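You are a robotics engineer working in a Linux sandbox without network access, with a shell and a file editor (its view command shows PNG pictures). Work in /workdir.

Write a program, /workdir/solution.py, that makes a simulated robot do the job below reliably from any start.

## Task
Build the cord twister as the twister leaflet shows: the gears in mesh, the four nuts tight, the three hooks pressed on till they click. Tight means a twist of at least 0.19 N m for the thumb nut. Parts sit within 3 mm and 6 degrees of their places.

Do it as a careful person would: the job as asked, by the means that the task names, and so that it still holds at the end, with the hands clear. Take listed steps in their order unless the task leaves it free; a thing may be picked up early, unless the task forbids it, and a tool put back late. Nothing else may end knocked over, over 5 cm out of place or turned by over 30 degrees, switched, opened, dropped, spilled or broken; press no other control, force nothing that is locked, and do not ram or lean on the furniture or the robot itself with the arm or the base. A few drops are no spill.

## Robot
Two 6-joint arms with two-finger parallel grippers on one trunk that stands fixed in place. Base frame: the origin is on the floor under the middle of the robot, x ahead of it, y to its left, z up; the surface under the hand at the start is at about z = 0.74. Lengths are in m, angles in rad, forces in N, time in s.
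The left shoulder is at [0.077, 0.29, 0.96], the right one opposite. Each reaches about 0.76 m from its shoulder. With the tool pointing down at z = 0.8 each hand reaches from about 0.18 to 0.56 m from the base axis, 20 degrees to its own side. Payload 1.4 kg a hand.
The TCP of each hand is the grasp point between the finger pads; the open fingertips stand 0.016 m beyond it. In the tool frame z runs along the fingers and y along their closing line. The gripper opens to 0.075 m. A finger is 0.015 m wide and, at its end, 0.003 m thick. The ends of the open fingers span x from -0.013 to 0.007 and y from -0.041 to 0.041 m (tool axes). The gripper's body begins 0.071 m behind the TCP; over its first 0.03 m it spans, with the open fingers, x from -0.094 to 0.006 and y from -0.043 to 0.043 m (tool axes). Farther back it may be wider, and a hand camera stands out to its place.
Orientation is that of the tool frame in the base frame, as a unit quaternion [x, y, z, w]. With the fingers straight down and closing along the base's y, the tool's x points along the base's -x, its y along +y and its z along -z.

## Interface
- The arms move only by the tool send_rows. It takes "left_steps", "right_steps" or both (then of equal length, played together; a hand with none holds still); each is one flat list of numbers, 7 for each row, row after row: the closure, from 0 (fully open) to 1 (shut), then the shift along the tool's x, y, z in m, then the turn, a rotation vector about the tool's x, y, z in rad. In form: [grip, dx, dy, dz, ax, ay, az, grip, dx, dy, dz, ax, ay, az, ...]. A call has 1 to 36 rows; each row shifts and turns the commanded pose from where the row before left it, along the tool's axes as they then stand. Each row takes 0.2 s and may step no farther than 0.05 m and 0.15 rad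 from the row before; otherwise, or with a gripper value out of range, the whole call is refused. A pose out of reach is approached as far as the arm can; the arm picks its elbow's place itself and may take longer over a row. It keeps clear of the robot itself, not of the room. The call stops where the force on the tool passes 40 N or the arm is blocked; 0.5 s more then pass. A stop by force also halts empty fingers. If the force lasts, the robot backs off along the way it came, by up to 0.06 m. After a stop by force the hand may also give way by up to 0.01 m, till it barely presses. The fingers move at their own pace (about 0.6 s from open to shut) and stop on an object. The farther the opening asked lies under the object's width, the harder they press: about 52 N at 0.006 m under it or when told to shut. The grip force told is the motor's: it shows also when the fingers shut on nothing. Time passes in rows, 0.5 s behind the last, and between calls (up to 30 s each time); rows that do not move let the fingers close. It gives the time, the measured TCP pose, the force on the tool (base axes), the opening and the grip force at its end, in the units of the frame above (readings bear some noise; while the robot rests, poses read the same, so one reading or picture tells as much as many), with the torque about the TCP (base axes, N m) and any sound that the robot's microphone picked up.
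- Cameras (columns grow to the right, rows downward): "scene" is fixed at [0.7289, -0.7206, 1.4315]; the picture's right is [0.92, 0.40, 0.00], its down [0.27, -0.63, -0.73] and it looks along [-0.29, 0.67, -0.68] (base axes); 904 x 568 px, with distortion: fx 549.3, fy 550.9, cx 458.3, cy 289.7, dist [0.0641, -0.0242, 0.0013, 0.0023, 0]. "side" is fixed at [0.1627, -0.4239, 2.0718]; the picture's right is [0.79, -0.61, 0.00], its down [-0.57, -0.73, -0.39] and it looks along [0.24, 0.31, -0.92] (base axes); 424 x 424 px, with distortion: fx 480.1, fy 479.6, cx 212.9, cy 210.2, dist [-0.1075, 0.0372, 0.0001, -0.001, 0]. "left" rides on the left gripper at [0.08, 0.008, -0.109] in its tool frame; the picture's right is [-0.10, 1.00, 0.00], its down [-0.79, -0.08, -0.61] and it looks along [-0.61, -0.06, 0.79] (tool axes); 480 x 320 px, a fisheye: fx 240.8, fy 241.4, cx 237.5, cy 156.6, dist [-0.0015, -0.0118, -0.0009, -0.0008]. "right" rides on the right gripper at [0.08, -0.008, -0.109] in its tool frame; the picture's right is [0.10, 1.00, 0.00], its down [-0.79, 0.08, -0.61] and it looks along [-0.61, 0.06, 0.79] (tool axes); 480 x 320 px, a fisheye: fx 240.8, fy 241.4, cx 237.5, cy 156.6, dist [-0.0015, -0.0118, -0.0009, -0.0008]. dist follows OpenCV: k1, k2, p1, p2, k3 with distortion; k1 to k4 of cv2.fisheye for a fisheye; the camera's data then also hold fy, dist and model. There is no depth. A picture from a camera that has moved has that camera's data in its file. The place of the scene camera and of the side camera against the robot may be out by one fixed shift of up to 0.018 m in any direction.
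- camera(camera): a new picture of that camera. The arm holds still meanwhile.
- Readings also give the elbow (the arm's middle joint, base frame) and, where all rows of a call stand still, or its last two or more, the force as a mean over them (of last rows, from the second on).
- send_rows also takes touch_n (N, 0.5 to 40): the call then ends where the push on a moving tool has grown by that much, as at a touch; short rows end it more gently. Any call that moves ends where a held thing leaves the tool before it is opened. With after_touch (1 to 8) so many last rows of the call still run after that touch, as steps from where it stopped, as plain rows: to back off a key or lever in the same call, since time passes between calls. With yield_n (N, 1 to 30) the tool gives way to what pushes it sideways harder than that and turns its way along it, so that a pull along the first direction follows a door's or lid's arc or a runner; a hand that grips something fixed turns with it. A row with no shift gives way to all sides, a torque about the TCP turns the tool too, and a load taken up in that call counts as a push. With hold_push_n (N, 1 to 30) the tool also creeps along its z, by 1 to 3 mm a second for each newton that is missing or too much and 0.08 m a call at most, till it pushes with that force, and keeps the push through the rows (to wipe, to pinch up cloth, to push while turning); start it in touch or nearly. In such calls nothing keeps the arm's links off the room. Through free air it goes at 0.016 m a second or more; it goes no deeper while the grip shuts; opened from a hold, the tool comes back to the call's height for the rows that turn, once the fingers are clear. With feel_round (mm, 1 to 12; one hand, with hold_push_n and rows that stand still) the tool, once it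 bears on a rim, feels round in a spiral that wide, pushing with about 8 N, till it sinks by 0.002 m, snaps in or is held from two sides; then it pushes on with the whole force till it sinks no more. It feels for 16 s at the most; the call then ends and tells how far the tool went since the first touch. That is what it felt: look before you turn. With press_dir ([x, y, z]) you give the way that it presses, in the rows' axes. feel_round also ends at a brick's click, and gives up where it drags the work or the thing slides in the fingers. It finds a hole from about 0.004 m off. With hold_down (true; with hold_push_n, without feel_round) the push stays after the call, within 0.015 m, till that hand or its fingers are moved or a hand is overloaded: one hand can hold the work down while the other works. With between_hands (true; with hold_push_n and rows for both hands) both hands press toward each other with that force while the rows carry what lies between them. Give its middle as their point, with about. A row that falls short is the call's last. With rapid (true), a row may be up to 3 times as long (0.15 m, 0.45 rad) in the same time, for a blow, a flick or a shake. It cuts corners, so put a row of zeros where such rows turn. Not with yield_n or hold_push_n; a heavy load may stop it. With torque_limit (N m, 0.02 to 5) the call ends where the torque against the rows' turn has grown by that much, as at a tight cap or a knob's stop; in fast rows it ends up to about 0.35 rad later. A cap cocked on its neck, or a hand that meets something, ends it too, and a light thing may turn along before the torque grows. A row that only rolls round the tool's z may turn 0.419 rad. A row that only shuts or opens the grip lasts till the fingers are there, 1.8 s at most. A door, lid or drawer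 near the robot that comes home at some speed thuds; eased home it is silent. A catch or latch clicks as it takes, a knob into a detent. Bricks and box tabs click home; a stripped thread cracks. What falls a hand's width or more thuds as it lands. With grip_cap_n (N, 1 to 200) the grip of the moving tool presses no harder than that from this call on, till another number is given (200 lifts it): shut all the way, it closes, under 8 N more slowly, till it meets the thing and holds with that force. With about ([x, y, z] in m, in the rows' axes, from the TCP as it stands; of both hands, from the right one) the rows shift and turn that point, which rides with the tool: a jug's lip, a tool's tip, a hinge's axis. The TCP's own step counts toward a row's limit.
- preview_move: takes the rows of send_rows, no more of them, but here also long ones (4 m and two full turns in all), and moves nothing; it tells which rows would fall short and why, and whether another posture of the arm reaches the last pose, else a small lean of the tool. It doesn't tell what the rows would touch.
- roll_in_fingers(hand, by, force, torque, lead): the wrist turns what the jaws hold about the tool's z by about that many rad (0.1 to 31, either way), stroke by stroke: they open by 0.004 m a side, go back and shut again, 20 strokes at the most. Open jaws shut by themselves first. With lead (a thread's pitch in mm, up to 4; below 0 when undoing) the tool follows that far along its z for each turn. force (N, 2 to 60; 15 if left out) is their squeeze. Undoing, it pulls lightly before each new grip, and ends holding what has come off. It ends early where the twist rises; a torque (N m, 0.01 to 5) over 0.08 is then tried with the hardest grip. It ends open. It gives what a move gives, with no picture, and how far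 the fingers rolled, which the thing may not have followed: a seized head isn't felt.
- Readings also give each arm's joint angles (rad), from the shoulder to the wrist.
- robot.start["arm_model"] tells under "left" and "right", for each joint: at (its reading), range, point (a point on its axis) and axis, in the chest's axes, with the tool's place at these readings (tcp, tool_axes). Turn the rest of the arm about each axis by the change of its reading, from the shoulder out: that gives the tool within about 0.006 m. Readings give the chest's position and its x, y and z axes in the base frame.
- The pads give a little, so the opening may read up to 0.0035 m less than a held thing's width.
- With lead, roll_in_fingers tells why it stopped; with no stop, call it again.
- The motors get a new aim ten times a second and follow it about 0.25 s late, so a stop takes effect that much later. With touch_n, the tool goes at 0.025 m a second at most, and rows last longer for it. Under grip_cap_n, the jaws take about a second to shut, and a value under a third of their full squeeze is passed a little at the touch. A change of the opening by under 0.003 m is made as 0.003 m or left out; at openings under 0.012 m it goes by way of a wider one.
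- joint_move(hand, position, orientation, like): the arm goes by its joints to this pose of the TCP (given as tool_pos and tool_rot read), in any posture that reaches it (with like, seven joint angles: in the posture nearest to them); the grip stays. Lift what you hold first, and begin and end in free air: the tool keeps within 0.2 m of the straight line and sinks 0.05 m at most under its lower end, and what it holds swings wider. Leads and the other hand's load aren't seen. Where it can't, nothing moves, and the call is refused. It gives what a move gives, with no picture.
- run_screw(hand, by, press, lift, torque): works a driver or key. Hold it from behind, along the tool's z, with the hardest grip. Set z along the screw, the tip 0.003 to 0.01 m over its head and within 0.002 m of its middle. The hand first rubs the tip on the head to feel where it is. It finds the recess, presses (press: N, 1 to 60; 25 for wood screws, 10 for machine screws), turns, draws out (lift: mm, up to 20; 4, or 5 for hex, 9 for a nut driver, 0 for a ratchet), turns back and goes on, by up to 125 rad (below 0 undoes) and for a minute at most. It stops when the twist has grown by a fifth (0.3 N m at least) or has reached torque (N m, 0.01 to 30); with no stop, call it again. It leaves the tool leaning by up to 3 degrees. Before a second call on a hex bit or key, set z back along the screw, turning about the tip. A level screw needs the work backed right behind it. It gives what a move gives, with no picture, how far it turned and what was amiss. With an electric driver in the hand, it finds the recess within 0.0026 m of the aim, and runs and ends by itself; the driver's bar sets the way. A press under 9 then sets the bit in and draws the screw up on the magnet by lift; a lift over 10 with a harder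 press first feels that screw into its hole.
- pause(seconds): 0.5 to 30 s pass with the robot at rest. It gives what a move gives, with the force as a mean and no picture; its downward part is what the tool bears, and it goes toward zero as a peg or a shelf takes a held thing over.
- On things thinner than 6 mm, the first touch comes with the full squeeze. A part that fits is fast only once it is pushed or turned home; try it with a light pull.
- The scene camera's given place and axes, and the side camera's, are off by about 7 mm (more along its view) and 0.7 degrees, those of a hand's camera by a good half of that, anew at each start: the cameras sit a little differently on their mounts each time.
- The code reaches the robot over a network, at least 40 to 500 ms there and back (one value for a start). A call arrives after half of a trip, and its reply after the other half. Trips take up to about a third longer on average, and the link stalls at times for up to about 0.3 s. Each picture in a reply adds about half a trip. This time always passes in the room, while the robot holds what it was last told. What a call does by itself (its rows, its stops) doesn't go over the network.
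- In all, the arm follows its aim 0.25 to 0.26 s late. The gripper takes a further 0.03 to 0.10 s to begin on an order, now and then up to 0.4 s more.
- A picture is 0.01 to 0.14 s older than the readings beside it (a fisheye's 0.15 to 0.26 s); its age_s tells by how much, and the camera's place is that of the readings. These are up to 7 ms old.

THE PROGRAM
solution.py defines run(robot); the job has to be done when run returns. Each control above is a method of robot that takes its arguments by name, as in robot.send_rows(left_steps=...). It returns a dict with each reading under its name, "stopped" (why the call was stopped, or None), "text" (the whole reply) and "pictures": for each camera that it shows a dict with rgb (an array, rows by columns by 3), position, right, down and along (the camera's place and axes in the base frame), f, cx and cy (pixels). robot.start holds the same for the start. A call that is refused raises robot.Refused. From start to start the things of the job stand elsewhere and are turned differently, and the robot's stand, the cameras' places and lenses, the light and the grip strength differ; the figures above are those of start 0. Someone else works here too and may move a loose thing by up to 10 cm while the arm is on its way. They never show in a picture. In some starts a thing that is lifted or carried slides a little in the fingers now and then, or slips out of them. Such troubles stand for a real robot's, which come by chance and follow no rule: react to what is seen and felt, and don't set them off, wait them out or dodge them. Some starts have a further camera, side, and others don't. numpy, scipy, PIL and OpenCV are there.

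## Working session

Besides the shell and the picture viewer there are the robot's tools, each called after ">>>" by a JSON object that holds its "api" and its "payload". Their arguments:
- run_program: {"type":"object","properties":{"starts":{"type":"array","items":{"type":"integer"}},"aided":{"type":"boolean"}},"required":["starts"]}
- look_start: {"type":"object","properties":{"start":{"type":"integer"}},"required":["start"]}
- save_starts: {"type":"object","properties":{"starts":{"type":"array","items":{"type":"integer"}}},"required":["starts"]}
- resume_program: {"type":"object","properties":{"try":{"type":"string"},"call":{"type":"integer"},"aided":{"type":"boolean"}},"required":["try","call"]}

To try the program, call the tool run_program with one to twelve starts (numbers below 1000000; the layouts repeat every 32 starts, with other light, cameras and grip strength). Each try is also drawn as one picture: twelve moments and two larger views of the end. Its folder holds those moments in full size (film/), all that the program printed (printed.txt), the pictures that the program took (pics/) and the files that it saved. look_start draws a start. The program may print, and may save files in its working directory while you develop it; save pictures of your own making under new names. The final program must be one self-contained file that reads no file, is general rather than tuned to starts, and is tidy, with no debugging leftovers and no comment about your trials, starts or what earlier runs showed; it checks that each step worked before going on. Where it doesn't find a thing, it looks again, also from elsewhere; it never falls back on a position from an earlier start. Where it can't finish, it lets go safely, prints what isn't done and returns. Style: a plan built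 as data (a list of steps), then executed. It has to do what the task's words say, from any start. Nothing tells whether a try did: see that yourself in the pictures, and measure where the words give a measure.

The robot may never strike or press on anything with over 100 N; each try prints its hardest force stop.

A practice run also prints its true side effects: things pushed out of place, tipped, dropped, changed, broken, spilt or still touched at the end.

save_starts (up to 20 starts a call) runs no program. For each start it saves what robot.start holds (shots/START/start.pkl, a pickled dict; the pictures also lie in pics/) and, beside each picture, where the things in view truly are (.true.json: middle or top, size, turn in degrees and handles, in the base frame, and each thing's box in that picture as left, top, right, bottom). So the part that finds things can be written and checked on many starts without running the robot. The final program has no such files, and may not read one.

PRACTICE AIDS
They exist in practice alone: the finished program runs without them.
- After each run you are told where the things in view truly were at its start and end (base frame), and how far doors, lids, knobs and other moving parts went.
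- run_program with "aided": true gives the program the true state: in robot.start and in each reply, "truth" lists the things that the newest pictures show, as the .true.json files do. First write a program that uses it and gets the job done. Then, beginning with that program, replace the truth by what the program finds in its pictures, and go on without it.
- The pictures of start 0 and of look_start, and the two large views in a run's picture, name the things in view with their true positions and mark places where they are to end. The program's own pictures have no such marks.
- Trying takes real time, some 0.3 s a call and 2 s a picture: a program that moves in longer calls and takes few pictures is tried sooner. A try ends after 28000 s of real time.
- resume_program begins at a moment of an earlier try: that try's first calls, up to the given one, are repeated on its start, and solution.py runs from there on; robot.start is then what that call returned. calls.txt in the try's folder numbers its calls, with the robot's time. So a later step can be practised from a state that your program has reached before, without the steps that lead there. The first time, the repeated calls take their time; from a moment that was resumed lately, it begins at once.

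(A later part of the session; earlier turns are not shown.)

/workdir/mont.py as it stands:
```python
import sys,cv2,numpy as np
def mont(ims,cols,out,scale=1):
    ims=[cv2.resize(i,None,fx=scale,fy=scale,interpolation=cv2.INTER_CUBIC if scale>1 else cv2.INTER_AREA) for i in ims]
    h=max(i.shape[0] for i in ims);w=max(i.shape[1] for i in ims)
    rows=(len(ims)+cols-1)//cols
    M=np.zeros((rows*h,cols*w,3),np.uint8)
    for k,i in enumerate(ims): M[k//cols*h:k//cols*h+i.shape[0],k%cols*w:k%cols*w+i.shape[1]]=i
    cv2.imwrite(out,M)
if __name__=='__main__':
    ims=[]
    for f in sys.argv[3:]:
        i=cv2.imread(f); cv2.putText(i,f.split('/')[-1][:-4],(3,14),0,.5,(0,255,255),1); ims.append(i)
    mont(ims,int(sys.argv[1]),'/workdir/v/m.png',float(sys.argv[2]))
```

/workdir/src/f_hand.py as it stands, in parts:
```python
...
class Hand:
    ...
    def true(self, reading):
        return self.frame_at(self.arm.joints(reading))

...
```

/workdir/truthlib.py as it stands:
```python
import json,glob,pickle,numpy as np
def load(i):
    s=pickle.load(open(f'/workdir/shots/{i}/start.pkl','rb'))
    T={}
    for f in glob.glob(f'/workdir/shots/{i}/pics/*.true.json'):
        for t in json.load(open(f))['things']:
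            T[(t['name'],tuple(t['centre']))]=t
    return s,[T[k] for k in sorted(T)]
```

```bash
cd /workdir; cat src/k_cell.py src/m_handle.py dev/rt.py solution.py; cat dev/off.py
```

```text
# ---------------------------------------------------------------- the work cell

class Cell:
    """The two hands and what is known about the bench."""

    def __init__(self, robot):
        self.robot = robot
        self.hands = [Hand(robot, "left"), Hand(robot, "right")]
        self.fixtures = [Body(STAND, pose()), Body(TABLE, pose(place=(0.4, 0, PLATE_LEVEL)))]
        self.base, self.parts, self.survey = None, [], []

    def obstacles(self, hand, skip=()):
        other = self.hands[hand is self.hands[0]]
        idle = Body(IDLE_HAND, other.frame)
        return [b for b in self.fixtures + self.parts + [idle] if not any(b is s for s in skip)]

    def rest_pose(self, hand):
        return pose(tool_axes(0.5 * np.sign(hand.arm.root[1]), 0), hand.arm.root * [0, 1.42, 0] + [0.28, 0, 0.98])

    def travel(self, hand, goal, rest=2):
        """Takes the hand through free air to the goal, with the other one out of the way."""
        other = self.hands[hand is self.hands[0]]
        if np.linalg.norm(difference(other.aim, self.rest_pose(other))[:3]) > 0.02:
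            self.park(other)
        self.move(hand, goal, rest)

    def park(self, hand):
        self.move(hand, self.rest_pose(hand), 1)

    def move(self, hand, goal, rest):
        path = route(hand, hand.aim, goal, self.obstacles(hand))
        if path is None:
            raise Trouble(f"the {hand.side} hand finds no free way")
        hand.go(path, rest=rest)

    def look_from(self, hand, frame):
        self.travel(hand, frame, rest=3)
        return hand.look()

    def overview(self, stations):
        """Pictures of the bench from camera stations (x, y on the hand's own side, tilt)."""
        shots = []
        for hand in self.hands:
            for x, y, tilt in stations:
                eye = np.array([x, y * np.sign(hand.arm.root[1]), 1.06])
                axes = tool_axes(0.3 * heading(eye - hand.arm.root), tilt * DEG)
                shots.append(self.look_from(hand, pose(axes, eye - axes @ hand.mount[:3, 3])))
        self.survey += shots
        return shots

    def set_base(self, base):
        self.base = base
        self.fixtures[1:] = [base] + [Body(shape, base.frame) for shape in (TABLE, MAT, STOPS, RACK, RAILS, LEAFLET)]

    def find_station(self):
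        """Finds the base and calibrates both arms on it."""
        for stations in OVERVIEWS:
            found = [body for body in map(find_base, self.overview(stations)) if body]
            if found:
                break
        else:
            raise Trouble("the base is nowhere to be seen")
        self.set_base(consensus(found))
        views = [self.base_views(hand) for hand in self.hands[::-1]][::-1]
        base, misses = calibrate(self.hands, views, consensus([body for seen in views for _, body in seen]))
        if np.median(misses) > 8:
            raise Trouble("the views of the base do not agree")
        self.set_base(base)
        for shot in self.survey:
            shot.hand.place_shot(shot)

    def base_views(self, hand, count=7):
        frames = viewpoints(hand, self.base.frame[:3, 3], self.obstacles(hand), (0.21, 0.25, 0.3), leans=(17, 22))
        frames = frames[frames[:, 2, 3] > 0.87]
        joints, chosen = hand.joints(frames), [int(frames[:, 2, 2].argmin())]
        while len(chosen) < 2 * count:
            chosen.append(int(np.linalg.norm(joints[:, None] - joints[chosen], axis=2).min(1).argmax()))
        seen = []
        for k in sorted(chosen[:count], key=lambda k: joints[k, 5]) + chosen[count:]:
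            if len(seen) < count:
                self.survey.append(self.look_from(hand, frames[k]))
                body = find_base(self.survey[-1])
                seen += [(self.survey[-1], body)] if body else []
        if len(seen) < 4:
            raise Trouble(f"the {hand.side} camera does not make out the base")
        return seen


IDLE_HAND = Shape(hulls=[box((-110, -50, -290), (20, 50, 16)), box((0, -25, -130), (100, 25, -90))])
OVERVIEWS = [[(0.22, 0.38, -12), (0.42, 0.40, 12), (0.42, 0.12, 12), (0.22, 0.12, -12)],
             [(0.25, 0.25, -10), (0.33, 0.50, 0), (0.46, 0.27, 22), (0.33, 0.02, 5)]]

# ---------------------------------------------------------------- picking and placing

def carried(tool, old, new, teeth=0):
    """The tool pose that stands to a round part at the frame new as it stood to it at the frame old."""
    rotation = turn(align(old[:3, 2], new[:3, 2]))
    if teeth:
        spin = heading(new[:3, :3].T @ rotation @ old[:3, 0])
        rotation = turn(-wrap(spin, 2 * np.pi / teeth) * new[:3, 2]) @ rotation
    return pose(rotation, new[:3, 3] - rotation @ old[:3, 3]) @ tool


class Handler(Cell):
    """Picks parts up and sets them down, watching them with the hand cameras."""

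    def others(self, part):
        return [b for b in self.fixtures[1:] + self.parts if b is not part and b.frame is not None]

    def sight(self, hand, part, shot=None):
        """Brings the part's pose up to date from a new picture. Gives how well it matched and the share in view."""
        shot = shot or hand.look()
        joints = hand.arm.joints(shot.reading)
        same_hand = part.seen_from is not None and part.seen_from[0] is hand
        drift = min(0.4 + 2.5 * np.linalg.norm(joints - part.seen_from[1]), 3) if same_hand else 3
        blurred = Body(part.shape, part.frame, part.doubt + spread(drift * MM * np.array([1, 1, 0.6]), drift * 0.2 * DEG))
        body, score, share = track(blurred, shot, self.others(part))
        if score > 0.25:
            part.frame, part.doubt, part.seen_from = body.frame, body.doubt, (hand, joints)
        return score, share

    def pick(self, part, move):
        hand, planned = move.hand, part.frame
        teeth = part.kind.teeth * part.meshes

        def grasp():
            return carried(move.pick, planned, part.frame, teeth)

        hand.gap = move.width + SPARE_GAP
        self.travel(hand, shifted(grasp(), HOVER * move.pick_way), rest=3)
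        self.sight(hand, part)
        hand.go([shifted(grasp(), s * MM * move.pick_way) for s in (28, 20, 12, 5, 0)], rest=2)
        hand.settle(grasp(), 1.0 * MM)
        self.sight(hand, part)
        hand.settle(grasp(), 0.8 * MM)
        before = inverse(hand.frame) @ part.frame
        hand.set_gap(0, rest=2)
        if abs(hand.width + 1.5 * MM - move.width) > 3 * MM:
            raise Trouble(f"the fingers closed to {hand.width / MM:.0f} mm on the {part.kind.name}")
        self.take(hand, part, before)
        hand.go([shifted(hand.aim, s * MM * UP) for s in (4, 10, 20, 35)], rest=3)
        self.inspect(hand)

    def take(self, hand, part, frame):
        """Notes the part as held. The pads centre it and bring its axis into their plane."""
        axis = frame[:3, 2] * [1, 0, 1]
        nearest = frame[:3, 3] - frame[:3, 2] * (frame[:3, 3] @ frame[:3, 2])
        frame = shifted(swung(frame, nearest, align(frame[:3, 2], axis)), [0, -nearest[1], 0])
        spin = np.outer(unit(axis), unit(axis)) * ((3 if part.kind.teeth else 20) * DEG) ** 2
        doubt = spread(np.array([0.8, 0.3, 0.8]) * MM, np.array([0.5, 1.0, 0.5]) * DEG) + block_diag(np.zeros((3, 3)), spin)
        hand.load, hand.part = Body(part.shape, frame, doubt), part
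        self.parts.remove(part)

    def inspect(self, hand, shot=None):
        """Brings the pose of the held part in the fingers up to date."""
        shot = shot or hand.look()
        load = hand.load
        blurred = Body(load.shape, load.frame, load.doubt + spread(np.array([0.3, 0.05, 0.3]) * MM, 0.3 * DEG))
        others = [Body(b.shape, inverse(shot.tool) @ b.frame) for b in self.others(None)]
        body, score, share = track(blurred, shot.from_tool(), others)
        if score > 0.25:
            hand.load = body
        return score, share

    def release(self, hand, way):
        part = hand.part
        part.frame, part.seen_from = hand.frame @ hand.load.frame, None
        part.doubt = spread(1.5 * MM, 2 * DEG)
        hand.load = hand.part = None
        self.parts.append(part)
        hand.set_gap(hand.width + 1.5 * MM + SPARE_GAP, rest=1)
        hand.go([shifted(hand.aim, s * MM * way) for s in (6, 14, 24, 35)], rest=3)

    def sight_base(self, hand, shot):
        """The shift of the base, as this shot shows it, from where the hand's calibration has it."""
        held = [Body(hand.load.shape, shot.tool @ hand.load.frame)] if hand.load else []
        guess = Body(BASE, self.base.frame, spread(1.5 * MM, 0.4 * DEG))
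        body, score, share = track(guess, shot, self.others(self.base) + held)
        return body.frame @ inverse(self.base.frame) if score > 0.25 else pose()

    def line_up(self, hand, goal, tool, height):
        """Holds the part the height above the goal, on its axis. Gives the tool pose that would seat it."""
        teeth = hand.part.kind.teeth * hand.part.meshes
        for _ in range(4):
            shot = hand.look()
            self.inspect(hand, shot)
            seat = carried(tool, tool @ hand.load.frame, self.sight_base(hand, shot) @ goal, teeth)
            miss = difference(shifted(seat, height * UP), hand.frame)
            hand.settle(shifted(seat, height * UP), 0.4 * MM)
            if np.linalg.norm(miss[:3]) < 4 * MM and np.linalg.norm(miss[3:]) < 2 * DEG:
                break
        return seat
# dev runtime: exec'd by the dev solution.py
import glob,sys,pickle,os,time,types,traceback
sys.path[:0]=['/workdir']
_src=''.join(open(f).read() for f in sorted(glob.glob('/workdir/src/*.py')))
open('program.py','w').write(_src)
M=types.ModuleType('prog');sys.modules['prog']=M
exec(compile(_src,os.path.abspath('program.py'),'exec'),M.__dict__)
globals().update({k:v for k,v in M.__dict__.items() if not k.startswith('__')})
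np.set_printoptions(precision=4,suppress=True,linewidth=200)
_log=open('log.txt','a')
def say(*a): print(*a,file=_log,flush=True)
def mm(v,n=1): return (np.asarray(v)*1e3).round(n)
def dg(v,n=1): return np.degrees(v).round(n)
def pdiff(a,b): d=difference(a,b);return f'{mm(d[:3])}mm {dg(d[3:])}deg'
class Spy:
    def __init__(s,robot,calls=0):
        s.r=robot;s.start=robot.start;s.Refused=robot.Refused;s.n=calls;s.truth={};s.last_truth=robot.start.get('truth');s.verbose=True
    def __getstate__(s): return {'n':s.n}
    def __getattr__(s,name):
        if name.startswith('__') or name=='r': raise AttributeError(name)
        def call(**kw):
            r=getattr(s.r,name)(**kw);s.n+=1
            if r.get('truth') is not None: s.last_truth=r['truth']
            if name=='camera': say(f'#{s.n} camera',kw['camera'])
            else:
                h='left' if 'left_steps' in kw or kw.get('hand')=='left' else 'right'
                o={k:(np.round(v,3).tolist() if not isinstance(v,(str,bool)) else v) for k,v in kw.items() if not k.endswith('_steps')}
                extra=[l for l in r['text'].split('\n') if not l.startswith(('left_','right_','time','chest','truth')) and l.strip()]
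                say(f"#{s.n} t={r['time']:.1f} {name[:9]} {h[0]} {len(kw.get(h+'_steps',[]))//7} {o or ''} p={mm(r[h+'_tool_pos'])} F={r[h+'_contact_force']} T={r[h+'_ft_torque']} w={r[h+'_grip_width']*1e3:.1f} g={r[h+'_gripper_force']}",' | '.join(extra)[:400])
            return r
        return call
def _shot_get(s):
    d=dict(s.__dict__);[d.pop(k,None) for k in('image','slant','grain')];return d
def _shot_set(s,d):
    s.__dict__.update(d);s.prepare()
M.Shot.__getstate__=_shot_get;M.Shot.__setstate__=_shot_set
class _P(pickle.Pickler):
    def persistent_id(s,o):
        if isinstance(o,Spy): return 'robot'
        if isinstance(o,(M.Shape,getattr(M,'Kind',M.Shape))):
            for k,v in M.__dict__.items():
                if v is o: return k
def dump(o,f): _P(open(f,'wb')).dump(o)
def undump(f,robot=None):
    class U(pickle.Unpickler):
        def persistent_load(s,k): return robot if k=='robot' else M.__dict__[k]
    return U(open(f,'rb')).load()
def checkpoint(cell,name):
    dump(cell,f'cp_{name}.pkl');say(f'== checkpoint {name} call {cell.robot.n}')
def draw(shot,bodies,z=3,others=(),centre=None,half=60,gamma=1):
    im=cv2.resize(shot.rgb[:,:,::-1],None,fx=z,fy=z,interpolation=cv2.INTER_CUBIC)
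    if gamma!=1: im=(255*(im/255.)**gamma).astype(np.uint8)
    for k,b in enumerate(bodies):
        for u in shot.outline(b,others)[1]: cv2.circle(im,tuple(int(round(x)) for x in (u+.5)*z-.5),1,[(255,0,255),(0,255,255),(255,255,0)][k%3],-1)
    if centre is not None:
        u=shot.pixels(centre) if len(centre)==3 else np.array(centre,float)
        im=cv2.getRectSubPix(im,(int(2*half*z),int(2*half*z)),tuple(np.clip(np.round(u*z),0,np.array(im.shape[1::-1])-1)))
    return im
from mont import mont
KINDS_BY={'drive gear':DRIVE,'small gear':PINION,'spacer':SLEEVE,'thumb nut':THUMB_NUT,'strand hook':STRAND_HOOK,'gear cover':LID}
_track=M.track;TRACKS=[]
def _tr(body,shot,others=(),*a,**k):
    b,sc,sh=_track(body,shot,others,*a,**k)
    if VERBOSE[0]:
        name=[k for k,v in M.__dict__.items() if v is body.shape];name=name[0] if name else '?'
        n=len(TRACKS);TRACKS.append(0)
        say(f'    track{n} {name} sc {sc:.2f} sh {sh:.2f} moved {pdiff(b.frame,body.frame)} sd {mm(np.sqrt(np.diag(b.doubt))[:3])} at {mm(b.frame[:3,3])}')
        if VERBOSE[0]>1:
            os.makedirs('ov',exist_ok=True);half=min(200,int(max(body.shape.radius*1.3,.03)*240/np.linalg.norm(b.middle-shot.eye)))
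            z=max(2,int(round(150/half)));im=draw(shot,[b],z,others,centre=b.middle,half=half,gamma=.75)
            cv2.imwrite(f'ov/{n:03d}.jpg',im)
    return b,sc,sh
VERBOSE=[0];M.track=_tr
def seed_truth(cell,T):
    for t in T:
        k=KINDS_BY[t['name']];R=about('z',np.radians(t['yaw']+(90 if k is LID else 0)))@about('y',np.radians(t['tilt']))
        cell.parts.append(Part(k,pose(R,np.array(t['centre'])-R@k.shape.middle),spread([.003,.003,.001],np.radians([.3,.3,3]))))
def seat_frame(cell,x,y,z): return cell.base.frame@pose(place=np.array([x,y,z])*MM)
exec(open('/workdir/dev/rt.py').read())
def descend(hand,seat,heights,tag=''):
    for h in heights:
        tgt=shifted(seat,h*MM*UP);d=tgt[2,3]-hand.aim[2,3]
        hand.go([shifted(hand.aim,d*UP)],rest=2,stride=.004)
        say('   ',tag,'h',h,'at',pdiff(hand.frame,seat))
def run(robot):
    robot=Spy(robot);cell=Handler(robot);VERBOSE[0]=2
    cell.find_station();seed_truth(cell,robot.start['truth']);checkpoint(cell,'cal')
    jobs=[(DRIVE,(0,0,12.2-34),34)]+[(PINION,(x,y,.5),11.7) for x,y in BUSHES[1:]]+[(SLEEVE,(x,y,0),54.3) for x,y in STUDS]+[(LID,(0,0,35.5),18.8)]
    for n,(k,g,mouth) in enumerate(jobs):
        G=seat_frame(cell,*g)
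        if k is PINION:
            a=heading(np.array(g[:2]));ph=heading((inverse(cell.base.frame)@drive.frame)[:3,0])
            G=G@pose(about('z',a+np.pi+(a-ph)*20/12+np.pi/12))
        p=min((p for p in cell.parts if p.kind is k and not p.fitted),key=lambda p:np.linalg.norm(p.middle-G[:3,3]))
        m=plan_move(cell.hands,p,[(G,0)],[],lambda h:cell.obstacles(h,[p]));hand=m.hand
        say('=====',k.name,hand.side,m.cost,'width',m.width,'tilt',dg(np.arctan2(-m.pick[2,0],-m.pick[2,2])))
        cell.pick(p,m)
        tool=carried(m.put,m.put@hand.load.frame,m.goal,k.teeth*p.meshes)
        cell.travel(hand,shifted(tool,(mouth+12)*MM*UP),rest=3)
        seat=cell.line_up(hand,m.goal,tool,(mouth+8)*MM)
        say('    lined',pdiff(hand.frame,seat))
        descend(hand,seat,[mouth+2,mouth-2,mouth-5]+list(np.arange(mouth-9,-1,-6))+[-3])
        cell.inspect(hand)
        cell.release(hand,m.put_way);p.fitted=True
        cell.sight(hand,p);say('   result',pdiff(inverse(cell.base.frame)@p.frame,inverse(cell.base.frame)@G))
        if k is DRIVE: drive=p
        checkpoint(cell,f's{n}')
    for h in cell.hands: cell.park(h)
import os;os.makedirs('/tmp/w',exist_ok=True);os.chdir('/tmp/w')
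exec(open('/workdir/dev/rt.py').read())
def upright_crop(s,c,half,n=200,gamma=.75):
    w=unit(c-s.eye);r=unit(np.cross(w,UP));d=np.cross(w,r)
    xs=np.linspace(-half,half,n);Y,X=np.meshgrid(xs,xs,indexing='ij')
    im=s.sample(s.pixels(c+X[...,None]*r+Y[...,None]*d),s.rgb,cv2.INTER_CUBIC)[:,:,::-1].copy()
    im=(255*(im/255.)**gamma).astype(np.uint8)
    cv2.putText(im,'%d'%np.degrees(np.arcsin(-w[2])),(2,12),0,.4,(0,255,255));return im
```

```bash
cd /workdir; grep -n "=====" runs/009_start5/log.txt; awk '/===== cover/{f=1} f' runs/009_start5/log.txt | cut -c1-220 | head -90
```

```text
75:===== drive gear left 0.2153234909491762 width 0.0535 tilt 10.0
133:===== small gear left 0.015009568240365083 width 0.0074 tilt 5.0
175:===== small gear left 0.0027680679491126326 width 0.0074 tilt 0.0
219:===== small gear left 0.008281158776299615 width 0.0074 tilt 0.0
262:===== spacer left 0.009142213976319428 width 0.0158 tilt 5.0
323:===== spacer left 0.023563050586342345 width 0.0158 tilt 10.0
381:===== spacer left 0.020138413014000163 width 0.0158 tilt 10.0
440:===== spacer right 0.05837495516757161 width 0.0158 tilt 0.0
501:===== cover right 0.13173660642440863 width 0.0216 tilt 25.0
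===== cover right 0.13173660642440863 width 0.0216 tilt 25.0
#326 t=502.1 send_rows r 14  p=[468.1 -94.  830.1] F=[0.0, 0.0, 1.2] T=[-0.02, 0.01, -0.02] w=31.8 g=0.1 
#327 camera right
    track70 COVER sc 0.79 sh 0.82 moved [ 0.3 -6.6 -2.9]mm [-0.3  0.1 -0.7]deg sd [0.2 0.1 0.2] at [ 472.3 -113.6  760.9]
#328 t=504.9 send_rows r 7  p=[ 467.3 -101.2  791.7] F=[0.0, -0.2, -0.7] T=[0.0, 0.0, 0.02] w=31.8 g=0.0 
#329 t=506.1 send_rows r 2  p=[ 467.2 -102.8  791.5] F=[0.9, 0.6, 0.2] T=[0.01, 0.02, 0.01] w=31.8 g=0.0 
#330 camera right
    track71 COVER sc 0.78 sh 0.81 moved [ 0.4 -2.1  0.5]mm [ 0.  -0.  -0.1]deg sd [0.1 0.1 0.1] at [ 472.7 -115.6  761.4]
#331 t=508.1 send_rows r 2  p=[ 468.5 -106.5  791.2] F=[1.4, 1.9, 0.3] T=[-0.02, 0.03, -0.03] w=31.8 g=0.1 
#332 t=509.3 send_rows r 2  p=[ 466.8 -105.1  791.2] F=[1.0, 0.8, -0.2] T=[-0.02, 0.04, -0.05] w=31.8 g=0.2 
#333 t=510.5 send_rows r 2  p=[ 469.1 -104.1  792.9] F=[1.5, 0.6, -0.2] T=[-0.02, 0.01, -0.01] w=31.8 g=0.0 
#334 t=511.7 send_rows r 2  p=[ 467.3 -105.3  790.9] F=[1.4, 1.1, -0.3] T=[-0.03, 0.02, -0.02] w=31.8 g=0.0 
#335 t=513.4 send_rows r 3  p=[ 467.  -104.7  791. ] F=[0.1, -1.2, 0.5] T=[0.03, -0.01, 0.01] w=20.6 g=53.8 
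#336 t=515.6 send_rows r 7  p=[ 465.1 -106.2  823.5] F=[0.7, 0.4, -1.8] T=[0.01, -0.02, -0.05] w=20.6 g=54.6 
#337 camera right
    track72 COVER sc 0.74 sh 0.71 moved [-0.1  0.1 -0.1]mm [ 0.1 -0.   0. ]deg sd [0.1 0.1 0.2] at [ 5.4  0.1 23. ]
#338 t=519.6 send_rows r 13  p=[432.9 118.6 870.9] F=[0.1, 0.6, -1.4] T=[-0.02, -0.01, -0.02] w=20.6 g=53.9 
#339 camera right
    track73 COVER sc 0.65 sh 0.70 moved [0.  0.  0.1]mm [ 0.1  0.1 -0.1]deg sd [0.1 0.1 0.2] at [ 5.5  0.2 23.1]
    track74 BASE sc 0.77 sh 0.07 moved [ 0.1 -0.4  0.1]mm [ 0. -0.  0.]deg sd [0.3 0.5 0.8] at [444.2 110.  776.1]
#340 t=521.5 send_rows r 2  p=[434.  119.2 867.8] F=[1.3, 1.0, -1.1] T=[0.02, 0.03, 0.01] w=20.6 g=54.1 
#341 t=522.8 send_rows r 2  p=[436.7 118.6 870.1] F=[-0.7, -1.5, -1.8] T=[-0.02, 0.0, 0.0] w=20.6 g=53.7 
#342 t=524.0 send_rows r 2  p=[435.2 119.1 869.2] F=[0.0, 1.9, -0.8] T=[0.0, -0.01, 0.05] w=20.6 g=54.3 
#343 t=525.3 send_rows r 2  p=[435.  118.6 868.3] F=[3.5, 3.9, -0.8] T=[-0.05, 0.05, 0.0] w=20.6 g=54.2 
    lined [-0.1 -0.4 26.2]mm [ 0.1 -0.1 -0.2]deg
#344 t=527.0 send_rows r 4  p=[434.5 119.1 861.6] F=[1.5, 1.1, 0.9] T=[-0.09, 0.06, -0.02] w=20.6 g=53.9 
     h 20.8 at [-0.6  0.1 19.5]mm [ 0.3 -0.1 -0.2]deg
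#345 t=528.6 send_rows r 4  p=[435.1 118.9 860.5] F=[0.6, 1.0, 3.5] T=[-0.2, 0.13, -0.02] w=20.6 g=54.0 
     h 16.8 at [-0.  -0.1 18.4]mm [ 0.5 -0.3 -0.2]deg
#346 t=530.0 send_rows r 3  p=[435.1 118.8 860. ] F=[-2.6, -1.6, 4.3] T=[-0.1, 0.11, 0.03] w=20.6 g=53.7 
     h 13.8 at [-0.  -0.2 17.9]mm [ 0.5 -0.3 -0.2]deg
#347 t=531.7 send_rows r 4  p=[435.5 119.5 859.1] F=[0.5, -0.5, 11.8] T=[-0.17, 0.24, 0.04] w=20.6 g=54.5 
     h 9.8 at [ 0.4  0.5 16.9]mm [ 0.7 -0.4 -0.2]deg
#348 t=533.3 send_rows r 4  p=[435.9 121.4 857.7] F=[-1.1, -3.4, 15.4] T=[-0.17, 0.32, 0.0] w=20.4 g=54.5 
     h 3.8000000000000007 at [ 0.8  2.4 15.4]mm [ 1.5 -0.6 -0.2]deg
#349 t=535.0 send_rows r 4  p=[436.1 122.6 856.5] F=[-2.4, -3.4, 22.2] T=[-0.27, 0.35, -0.01] w=20.4 g=53.9 
     h -3 at [ 1.   3.6 14.1]mm [ 1.8 -0.7 -0.3]deg
#350 camera right
    track75 COVER sc 0.44 sh 0.71 moved [0.1 0.  0.2]mm [-0.2  0.4 -0.3]deg sd [0.1 0.1 0.2] at [ 5.5  0.2 23.2]
#351 t=538.2 send_rows r 2  p=[436.8 122.4 861.5] F=[-0.1, -0.9, -0.3] T=[0.01, 0.01, 0.01] w=31.6 g=0.0 
#352 t=540.5 send_rows r 7  p=[436.2 120.7 876.8] F=[-2.3, -2.6, -0.8] T=[0.02, 0.01, -0.01] w=31.6 g=0.1 
#353 camera right
    track76 COVER sc 0.69 sh 0.81 moved [ 0.9 -0.7  4.3]mm [-1.3  0.4  1.4]deg sd [0.1 0.2 0.2] at [446.4 113.7 830. ]
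   result [ 2.2  3.3 18.4]mm [ 0.2 -0.1 31.4]deg
== checkpoint s8 call 353
#354 t=542.3 send_rows l 2  p=[277.2 422.3 978.9] F=[-0.3, 0.0, 0.2] T=[0.03, 0.02, 0.01] w=25.8 g=0.1 
#355 t=547.0 send_rows r 19  p=[ 284.  -421.8  980.3] F=[1.5, -1.4, -0.1] T=[-0.02, -0.01, 0.04] w=31.6 g=0.0 
```

```bash
cd /workdir; cat dev/t17.py; cat dev/t19.py; cat mont.py; python3 -c "
import json
for t in json.load(open('shots/5/pics/000_scene.true.json')) if True else []: print(t)
" 2>&1 | cut -c1-260 | head -30; ls shots/5 shots/5/pics
```

```text
exec(open('/workdir/dev/off.py').read())
src=open('/workdir/dev/t14.py').read();exec(src[src.index('def shapefit'):src.index('def gear')])
def hook(g):
    h,r,b,st,R,cz,a0,a1=g
    a=np.radians(np.linspace(a0,a1,12))
    return Shape([(0,0,0,h,r)],marks=[ring_marks(0,0,0,r),ring_marks(0,0,h,r),ring_marks(0,0,0,b)],wire=np.vstack([[(0,0,h),(0,0,st)],np.c_[R*np.cos(a),0*a,cz+R*np.sin(a)]]))
def nut(g):
    h1,h2,r1,r2,b=g
    return Shape([(0,0,0,h1,r1),(0,0,h1,h2,r2)],marks=[ring_marks(0,0,z,r) for z,r in((0,r1),(h1,r1),(h1,r2),(h2,r2),(h2,b),(0,b))])
def spacer(g): return M.tube_shape(*g)
def search(sh,s,c,rots,doubt,keep=6):
    out=[]
    for R in rots:
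        b=Body(sh,pose(R,c-R@sh.middle),doubt);F=s.slide(b);_,px,n,_=s.outline(Body(sh,F))
        if len(px)>8: out.append((s.agreement(px,n).mean(),b,F))
    out.sort(key=lambda o:-o[0]);res=[]
    for _,b,F in out[:keep]:
        f=fit(b,[s],start=F);res.append((s.match(f)[0],f))
    return max(res,key=lambda r:r[0]) if res else (0,None)
G={'strand hook':(hook,[17.1,8.3,3.6,23.1,7,33.5,-45,175]),'thumb nut':(nut,[6.1,14.2,7.1,12.3,3]),'spacer':(spacer,[35.5,8,3.7])}
data=[x for r in(5,6,21) for x in undump(f'/workdir/runs/007_start{r}/shots.pkl')[1]]
ims=[]
for name,(make,g) in G.items():
    sh=make(g);views=[];t0=time.time()
    for t,s in data:
        if t['name']!=name: continue
        tl=np.radians(t['tilt']);lying=t['tilt'] not in(0,180)
        rots=[about('z',y)@about('y',tl)@about('z',sp) for y in(np.radians(np.arange(0,360,15)) if lying else [0]) for sp in(np.radians(np.arange(0,360,60)) if make is hook else [0])]
        sc,b=search(sh,s,np.array(t['centre']),rots,spread([.003,.003,.002],.15 if lying else .01))
        print(round(sc,2),end=' ')
        if sc>.5: views.append((s,b.frame))
    print(time.time()-t0)
    g,sd,fr=shapefit(make,g,views,doubt=spread(.002,.1),prior=3);print(name,len(views),g.round(2),sd.round(2))
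    for (s,_),F in list(zip(views,fr))[::2][:6 if make is spacer else 9]: b=Body(make(g),F);ims.append(cv2.resize(draw(s,[b],4,centre=b.middle,half=int(7/np.linalg.norm(b.middle-s.eye)),gamma=.75),(200,200),interpolation=cv2.INTER_AREA))
mont(ims,6,'/workdir/v/a.png')
import time;t0=time.time()
exec(open('/workdir/dev/off.py').read());print('import',time.time()-t0)
import truthlib
print([(k.name,len(k.grasps)) for k in KINDS_BY.values()])
def mock(i):
    st,T=truthlib.load(i);cell=Cell(type('r',(),{'start':st}))
    cv=np.array([t for t in T if t['name']=='gear cover'][0]['centre'])
    cell.set_base(Body(BASE,pose(place=[cv[0]-.035,cv[1]+.224,PLATE_LEVEL])))
    for h in cell.hands: h.command=h.reading=cell.rest_pose(h)
    for t in T:
        k=KINDS_BY[t['name']];R=about('z',np.radians(t['yaw']+(90 if k is LID else 0)))@about('y',np.radians(t['tilt']))
        F=pose(R,np.array(t['centre'])-R@k.shape.middle)
        if t['tilt']>3: F=shifted(F,UP*(max(t['foot_top_z'][0],.74)-apply(F,k.shape.skin)[:,2].min()))
        cell.parts.append(Part(k,F,spread(.001,.01)))
    return cell
def goals(cell):
    B=cell.base.frame;at=lambda x,y,z:B@pose(place=np.array([x,y,z])*MM)
    G=[(DRIVE,at(0,0,12.2-34),[0])]+[(PINION,at(x,y,.5),[0]) for x,y in BUSHES[1:]]+[(SLEEVE,at(x,y,0),[0,.012]) for x,y in STUDS]+[(LID,at(0,0,35.5),[0])]
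    return G+[(THUMB_NUT,at(x,y,52),[0]) for x,y in STUDS]+[(STRAND_HOOK,at(x,y,41),[0]) for x,y in BUSHES[1:]]
def tilt(T): return int(round(np.degrees(np.arctan2(-T[2,0],-T[2,2]))))
if __name__=='__main__':
  for i in map(int,sys.argv[1:]):
    cell=mock(i);o=[];t0=time.time()
    for k,G,drops in goals(cell):
        p=min((p for p in cell.parts if p.kind is k and not p.fitted),key=lambda p:np.linalg.norm(p.middle-G[:3,3]))
        obs=lambda h:cell.obstacles(h,[p]);gs=[(shifted(G,UP*d),d*30) for d in drops]
        m=plan_move(cell.hands,p,gs,[],obs)
        if m is None or m.cost>4:
            b=cell.base.frame[:3,3];m=plan_move(cell.hands,p,gs,[np.array([b[0]-.16,.4 if b[1]>.1 else .2 if b[1]>.05 else .25,.748]),np.array([b[0]-.16,b[1]-.26,.748])],obs)
        o.append(k.name[:2]+(':NONE' if m is None else f':{m.hand.side[0]}{tilt(m.pick)}>{tilt(m.put)}{"" if m.final else "*"}({m.cost:.1f})'))
        p.frame=G;p.fitted=True
        if k is THUMB_NUT: p.frame=shifted(G,-.0125*UP)
    print(i,round(time.time()-t0),' '.join(o),flush=True)
import sys,cv2,numpy as np
def mont(ims,cols,out,scale=1):
    ims=[cv2.resize(i,None,fx=scale,fy=scale,interpolation=cv2.INTER_CUBIC if scale>1 else cv2.INTER_AREA) for i in ims]
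    h=max(i.shape[0] for i in ims);w=max(i.shape[1] for i in ims)
    rows=(len(ims)+cols-1)//cols
    M=np.zeros((rows*h,cols*w,3),np.uint8)
    for k,i in enumerate(ims): M[k//cols*h:k//cols*h+i.shape[0],k%cols*w:k%cols*w+i.shape[1]]=i
    cv2.imwrite(out,M)
if __name__=='__main__':
    ims=[]
    for f in sys.argv[3:]:
        i=cv2.imread(f); cv2.putText(i,f.split('/')[-1][:-4],(3,14),0,.5,(0,255,255),1); ims.append(i)
    mont(ims,int(sys.argv[1]),'/workdir/v/m.png',float(sys.argv[2]))
time_s
things
shots/5:
pics
start.pkl

shots/5/pics:
000_left.json
000_left.png
000_left.true.json
000_right.json
000_right.png
000_right.true.json
000_scene.json
000_scene.png
000_scene.true.json
000_side.json
000_side.png
000_side.true.json
```

```bash
cd /workdir; grep -n "checkpoint\|result" runs/009_start5/log.txt; sed -n 75,132p runs/009_start5/log.txt | cut -c1-200 | grep -v "^#.*send_rows l 2 "; cat runs/009_start5/printed.txt | tail -40 | cut -c1-250; ls runs/009_start5
```

```text
74:== checkpoint cal call 73
131:   result [-1.8  1.   0.5]mm [-0.   0.5 89. ]deg
132:== checkpoint s0 call 109
173:   result [-3.1  1.9  3.1]mm [  -1.2   -0.5 -160.1]deg
174:== checkpoint s1 call 135
217:   result [-3.9  1.6  2.5]mm [  -1.2   -0.2 -119.6]deg
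218:== checkpoint s2 call 161
260:   result [-3.5  0.9  2.6]mm [  0.7   1.  150.4]deg
261:== checkpoint s3 call 186
321:   result [-2.1  2.8 -1.1]mm [-0.  -0.1 36.8]deg
322:== checkpoint s4 call 222
379:   result [ 0.3  1.3 -1.3]mm [ -0.5  -0.3 -66.1]deg
380:== checkpoint s5 call 255
438:   result [ 0.4 -0.5 -3.5]mm [   0.5   -0.6 -160.6]deg
439:== checkpoint s6 call 289
499:   result [-2.5 -0.9 -1.9]mm [-0.2  0.2 -3. ]deg
500:== checkpoint s7 call 325
544:   result [ 2.2  3.3 18.4]mm [ 0.2 -0.1 31.4]deg
545:== checkpoint s8 call 353
===== drive gear left 0.2153234909491762 width 0.0535 tilt 10.0
#74 t=129.7 send_rows l 19  p=[532.7 393.5 831.3] F=[-0.2, 0.1, 0.5] T=[0.0, -0.02, -0.02] w=64.0 g=0.0 
#75 camera left
    track0 DRIVE_GEAR sc 0.67 sh 1.00 moved [ 4.2 -0.3 -2.1]mm [ 0.1  0.3 -0.6]deg sd [0.8 0.4 0.8] at [543.2 394.7 745.9]
#76 t=132.5 send_rows l 7  p=[537.9 393.2 794.1] F=[1.1, -0.5, 0.2] T=[-0.02, 0.02, 0.0] w=64.0 g=0.0 
#78 camera left
    track1 DRIVE_GEAR sc 0.65 sh 1.00 moved [ 0.4 -1.1 -0.1]mm [ 0.1  0.1 -0.1]deg sd [0.6 0.3 0.5] at [543.6 393.6 745.8]
#83 t=140.9 send_rows l 3  p=[539.4 392.8 794.6] F=[-2.5, -1.2, 0.1] T=[-0.02, -0.01, -0.01] w=53.2 g=53.9 
#84 t=143.1 send_rows l 7  p=[539.7 393.2 827.7] F=[0.8, 0.9, -1.7] T=[0.01, 0.02, -0.03] w=53.2 g=53.6 
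#85 camera left
    track2 DRIVE_GEAR sc 0.65 sh 0.97 moved [-0.7 -0.1 -1. ]mm [-0.1  0.1  0.1]deg sd [0.5 0.2 0.5] at [ 7.8 -0.1 47.7]
#86 t=147.6 send_rows l 15  p=[441.8 115.7 847.4] F=[-1.1, 1.0, -0.8] T=[0.0, -0.03, 0.01] w=53.2 g=53.8 
#87 camera left
    track3 DRIVE_GEAR sc 0.67 sh 0.97 moved [ 0.1 -0.  -0.1]mm [0.1 0.1 0. ]deg sd [0.4 0.2 0.4] at [ 7.9 -0.1 47.6]
    track4 BASE sc 0.83 sh 0.64 moved [-1.6  1.1 -0.3]mm [-0.3  0.3  0.2]deg sd [0.2 0.1 0.3] at [442.5 111.6 775.8]
#92 camera left
    track5 DRIVE_GEAR sc 0.67 sh 0.97 moved [ 0. -0. -0.]mm [0. 0. 0.]deg sd [0.4 0.2 0.4] at [ 7.9 -0.1 47.6]
    track6 BASE sc 0.80 sh 0.66 moved [-1.8  0.7 -0.2]mm [-0.4  0.3  0.2]deg sd [0.2 0.1 0.3] at [442.3 111.1 775.8]
    lined [-0.8  0.4 40.8]mm [-0.1 -0.2 -0. ]deg
#97 t=160.7 send_rows l 4  p=[438.7 117.9 837.7] F=[-0.4, 0.9, -0.1] T=[-0.01, 0.03, 0.0] w=53.2 g=54.4 
     h 36 at [-1.   0.8 36.1]mm [-0.2 -0.4 -0.1]deg
#98 t=162.2 send_rows l 3  p=[439.3 118.3 834.2] F=[0.0, 0.8, -1.1] T=[-0.02, 0.0, -0.01] w=53.2 g=53.7 
     h 32 at [-0.4  1.2 32.6]mm [-0.2 -0.4  0.1]deg
#99 t=163.6 send_rows l 3  p=[439.2 118.3 830.9] F=[-0.3, 0.1, -0.5] T=[0.04, 0.02, 0.01] w=53.2 g=54.0 
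     h 29 at [-0.5  1.2 29.3]mm [-0.2 -0.5  0.1]deg
#100 t=165.1 send_rows l 3  p=[439.2 118.4 827.4] F=[-0.2, 0.8, 0.1] T=[0.03, 0.01, 0.02] w=53.2 g=53.6 
     h 25 at [-0.5  1.3 25.8]mm [-0.2 -0.5  0.1]deg
#101 t=166.7 send_rows l 4  p=[439.8 117.7 821.6] F=[-0.6, 0.4, 0.5] T=[0.03, 0.0, 0.03] w=53.2 g=54.0 
     h 19 at [ 0.1  0.6 19.9]mm [-0.2 -0.4 -0.1]deg
#102 t=168.4 send_rows l 4  p=[439.9 118.2 815.1] F=[-0.8, -0.1, 0.6] T=[0.01, 0.06, 0.02] w=53.2 g=54.2 
     h 13 at [ 0.3  1.1 13.5]mm [-0.3 -0.5  0. ]deg
#103 t=170.0 send_rows l 4  p=[440.2 118.  809.3] F=[-0.3, 0.7, -0.9] T=[0.05, -0.01, 0.04] w=53.2 g=54.1 
     h 7 at [0.6 0.9 7.6]mm [-0.3 -0.5  0. ]deg
#104 t=171.7 send_rows l 4  p=[440.2 117.7 803.1] F=[-0.8, -0.4, -0.1] T=[-0.03, 0.03, -0.04] w=53.2 g=53.7 
     h 1 at [0.6 0.6 1.4]mm [-0.3 -0.5  0. ]deg
#105 t=173.1 send_rows l 3  p=[440.4 118.1 801.3] F=[-1.3, 0.1, 6.8] T=[0.02, 0.05, 0.01] w=53.2 g=54.0 
     h -3 at [ 0.8  1.  -0.4]mm [-0.2 -0.4  0.1]deg
#106 camera left
    track7 DRIVE_GEAR sc 0.60 sh 0.96 moved [-0.1 -0.  -0.1]mm [-0.  -0.2  0.1]deg sd [0.4 0.2 0.4] at [ 7.9 -0.1 47.4]
#108 t=178.2 send_rows l 7  p=[439.2 118.9 832.5] F=[1.6, -0.5, 0.6] T=[0.0, -0.01, 0.01] w=65.2 g=0.1 
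#109 camera left
    track8 DRIVE_GEAR sc 0.64 sh 1.00 moved [-1.  -0.3  1. ]mm [ 0.2  0.6 -0. ]deg sd [0.8 0.5 0.8] at [442.4 111.5 754.7]
   result [-1.8  1.   0.5]mm [-0.   0.5 89. ]deg
== checkpoint s0 call 109
calls.txt
cp_cal.pkl
cp_s0.pkl
cp_s1.pkl
cp_s2.pkl
cp_s3.pkl
cp_s4.pkl
cp_s5.pkl
cp_s6.pkl
cp_s7.pkl
cp_s8.pkl
film
film.png
log.txt
ov
pics
printed.txt
program.py
solution.py
```

```bash
cd /workdir; cat truthlib.py; python3 -c "
import truthlib
st,T=truthlib.load(5)
for t in T: print({k:v for k,v in t.items() if k not in('box',)})
" | cut -c1-330; grep -h "track.*sc" runs/009_start5/log.txt | awk '{print $2,$0}' | grep -v BASE | awk -F'at ' '{print $1 $2}' | cut -c1-20,100-160 | head -0; grep -A2 "=====" runs/009_start5/log.txt | head -0; grep -A5 "=====" runs/009_start5/log.txt | grep track | cut -c1-140
```

```text
import json,glob,pickle,numpy as np
def load(i):
    s=pickle.load(open(f'/workdir/shots/{i}/start.pkl','rb'))
    T={}
    for f in glob.glob(f'/workdir/shots/{i}/pics/*.true.json'):
        for t in json.load(open(f))['things']:
            T[(t['name'],tuple(t['centre']))]=t
    return s,[T[k] for k in sorted(T)]
{'name': 'drive gear', 'centre': [0.539, 0.395, 0.783], 'size': [0.054, 0.054, 0.07], 'yaw': 103.0, 'tilt': 0, 'foot_top_z': [0.748, 0.818]}
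{'name': 'gear cover', 'centre': [0.472, -0.107, 0.775], 'size': [0.144, 0.144, 0.023], 'yaw': -90.0, 'tilt': 0, 'foot_top_z': [0.764, 0.787]}
{'name': 'small gear', 'centre': [0.295, 0.29, 0.8], 'size': [0.034, 0.034, 0.052], 'yaw': -90.0, 'tilt': 0, 'foot_top_z': [0.774, 0.826]}
{'name': 'small gear', 'centre': [0.355, 0.29, 0.8], 'size': [0.034, 0.034, 0.052], 'yaw': -90.0, 'tilt': 0, 'foot_top_z': [0.774, 0.826]}
{'name': 'small gear', 'centre': [0.415, 0.29, 0.8], 'size': [0.034, 0.034, 0.052], 'yaw': -90.0, 'tilt': 0, 'foot_top_z': [0.774, 0.826]}
{'name': 'spacer', 'centre': [0.307, -0.138, 0.766], 'size': [0.016, 0.016, 0.036], 'yaw': 159.0, 'tilt': 0, 'foot_top_z': [0.748, 0.783]}
{'name': 'spacer', 'centre': [0.312, -0.184, 0.766], 'size': [0.016, 0.016, 0.036], 'yaw': 34.0, 'tilt': 0, 'foot_top_z': [0.748, 0.783]}
{'name': 'spacer', 'centre': [0.323, -0.025, 0.766], 'size': [0.016, 0.016, 0.036], 'yaw': -96.0, 'tilt': 0, 'foot_top_z': [0.748, 0.783]}
{'name': 'spacer', 'centre': [0.373, -0.033, 0.766], 'size': [0.016, 0.016, 0.036], 'yaw': 15.0, 'tilt': 0, 'foot_top_z': [0.748, 0.783]}
{'name': 'strand hook', 'centre': [0.257, 0.218, 0.756], 'size': [0.019, 0.018, 0.042], 'yaw': 117.0, 'tilt': 90, 'foot_top_z': [0.745, 0.767]}
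{'name': 'strand hook', 'centre': [0.274, 0.396, 0.756], 'size': [0.019, 0.018, 0.042], 'yaw': 25.0, 'tilt': 90, 'foot_top_z': [0.744, 0.769]}
{'name': 'strand hook', 'centre': [0.284, 0.355, 0.756], 'size': [0.019, 0.018, 0.042], 'yaw': -38.0, 'tilt': 90, 'foot_top_z': [0.744, 0.769]}
{'name': 'thumb nut', 'centre': [0.229, 0.132, 0.751], 'size': [0.025, 0.025, 0.014], 'yaw': 63.0, 'tilt': 54, 'foot_top_z': [0.733, 0.77]}
{'name': 'thumb nut', 'centre': [0.322, 0.023, 0.755], 'size': [0.025, 0.025, 0.014], 'yaw': -70.0, 'tilt': 0, 'foot_top_z': [0.748, 0.762]}
{'name': 'thumb nut', 'centre': [0.341, -0.265, 0.747], 'size': [0.025, 0.025, 0.014], 'yaw': 42.0, 'tilt': 0, 'foot_top_z': [0.74, 0.754]}
{'name': 'thumb nut', 'centre': [0.396, -0.224, 0.747], 'size': [0.025, 0.025, 0.014], 'yaw': -178.0, 'tilt': 0, 'foot_top_z': [0.74, 0.754]}
    track0 DRIVE_GEAR sc 0.67 sh 1.00 moved [ 4.2 -0.3 -2.1]mm [ 0.1  0.3 -0.6]deg sd [0.8 0.4 0.8] at [543.2 394.7 745.9]
    track9 SMALL_GEAR sc 0.74 sh 0.88 moved [ 2.2 -2.4 -0.3]mm [-0.2  0.1 -0.7]deg sd [0.9 0.4 1.4] at [417.2 287.6 773.7]
    track16 SMALL_GEAR sc 0.69 sh 0.85 moved [ 1.8 -1.3 -0.2]mm [-0.1  0.2 -0.5]deg sd [0.8 0.3 1.5] at [356.8 288.7 773.8]
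    track25 SMALL_GEAR sc 0.71 sh 0.83 moved [ 1.6 -1.8 -0.2]mm [-0.1  0.2 -0.4]deg sd [0.8 0.3 1.5] at [296.6 288.2 773.8]
    track34 SPACER sc 0.74 sh 0.84 moved [ 0.5 -3.6 -1.1]mm [-0.2  0.3  0. ]deg sd [0.8 1.  1.5] at [373.5 -36.6 747.2]
    track43 SPACER sc 0.72 sh 0.84 moved [ 0.9 -3.6 -0.8]mm [-0.1  0.2  0. ]deg sd [0.7 1.3 1.4] at [323.9 -28.6 747.4]
    track52 SPACER sc 0.71 sh 0.83 moved [ 0.7 -5.4 -0.6]mm [-0.2  0.1  0. ]deg sd [0.5 1.2 1.3] at [ 307.7 -143.4  747.6]
    track61 SPACER sc 0.79 sh 0.82 moved [-2.5 -7.6 -2.9]mm [ 0.  -0.1 -0. ]deg sd [0.9 0.5 1.6] at [ 309.5 -191.6  745.3]
    track70 COVER sc 0.79 sh 0.82 moved [ 0.3 -6.6 -2.9]mm [-0.3  0.1 -0.7]deg sd [0.2 0.1 0.2] at [ 472.3 -113.6  760.9]
```

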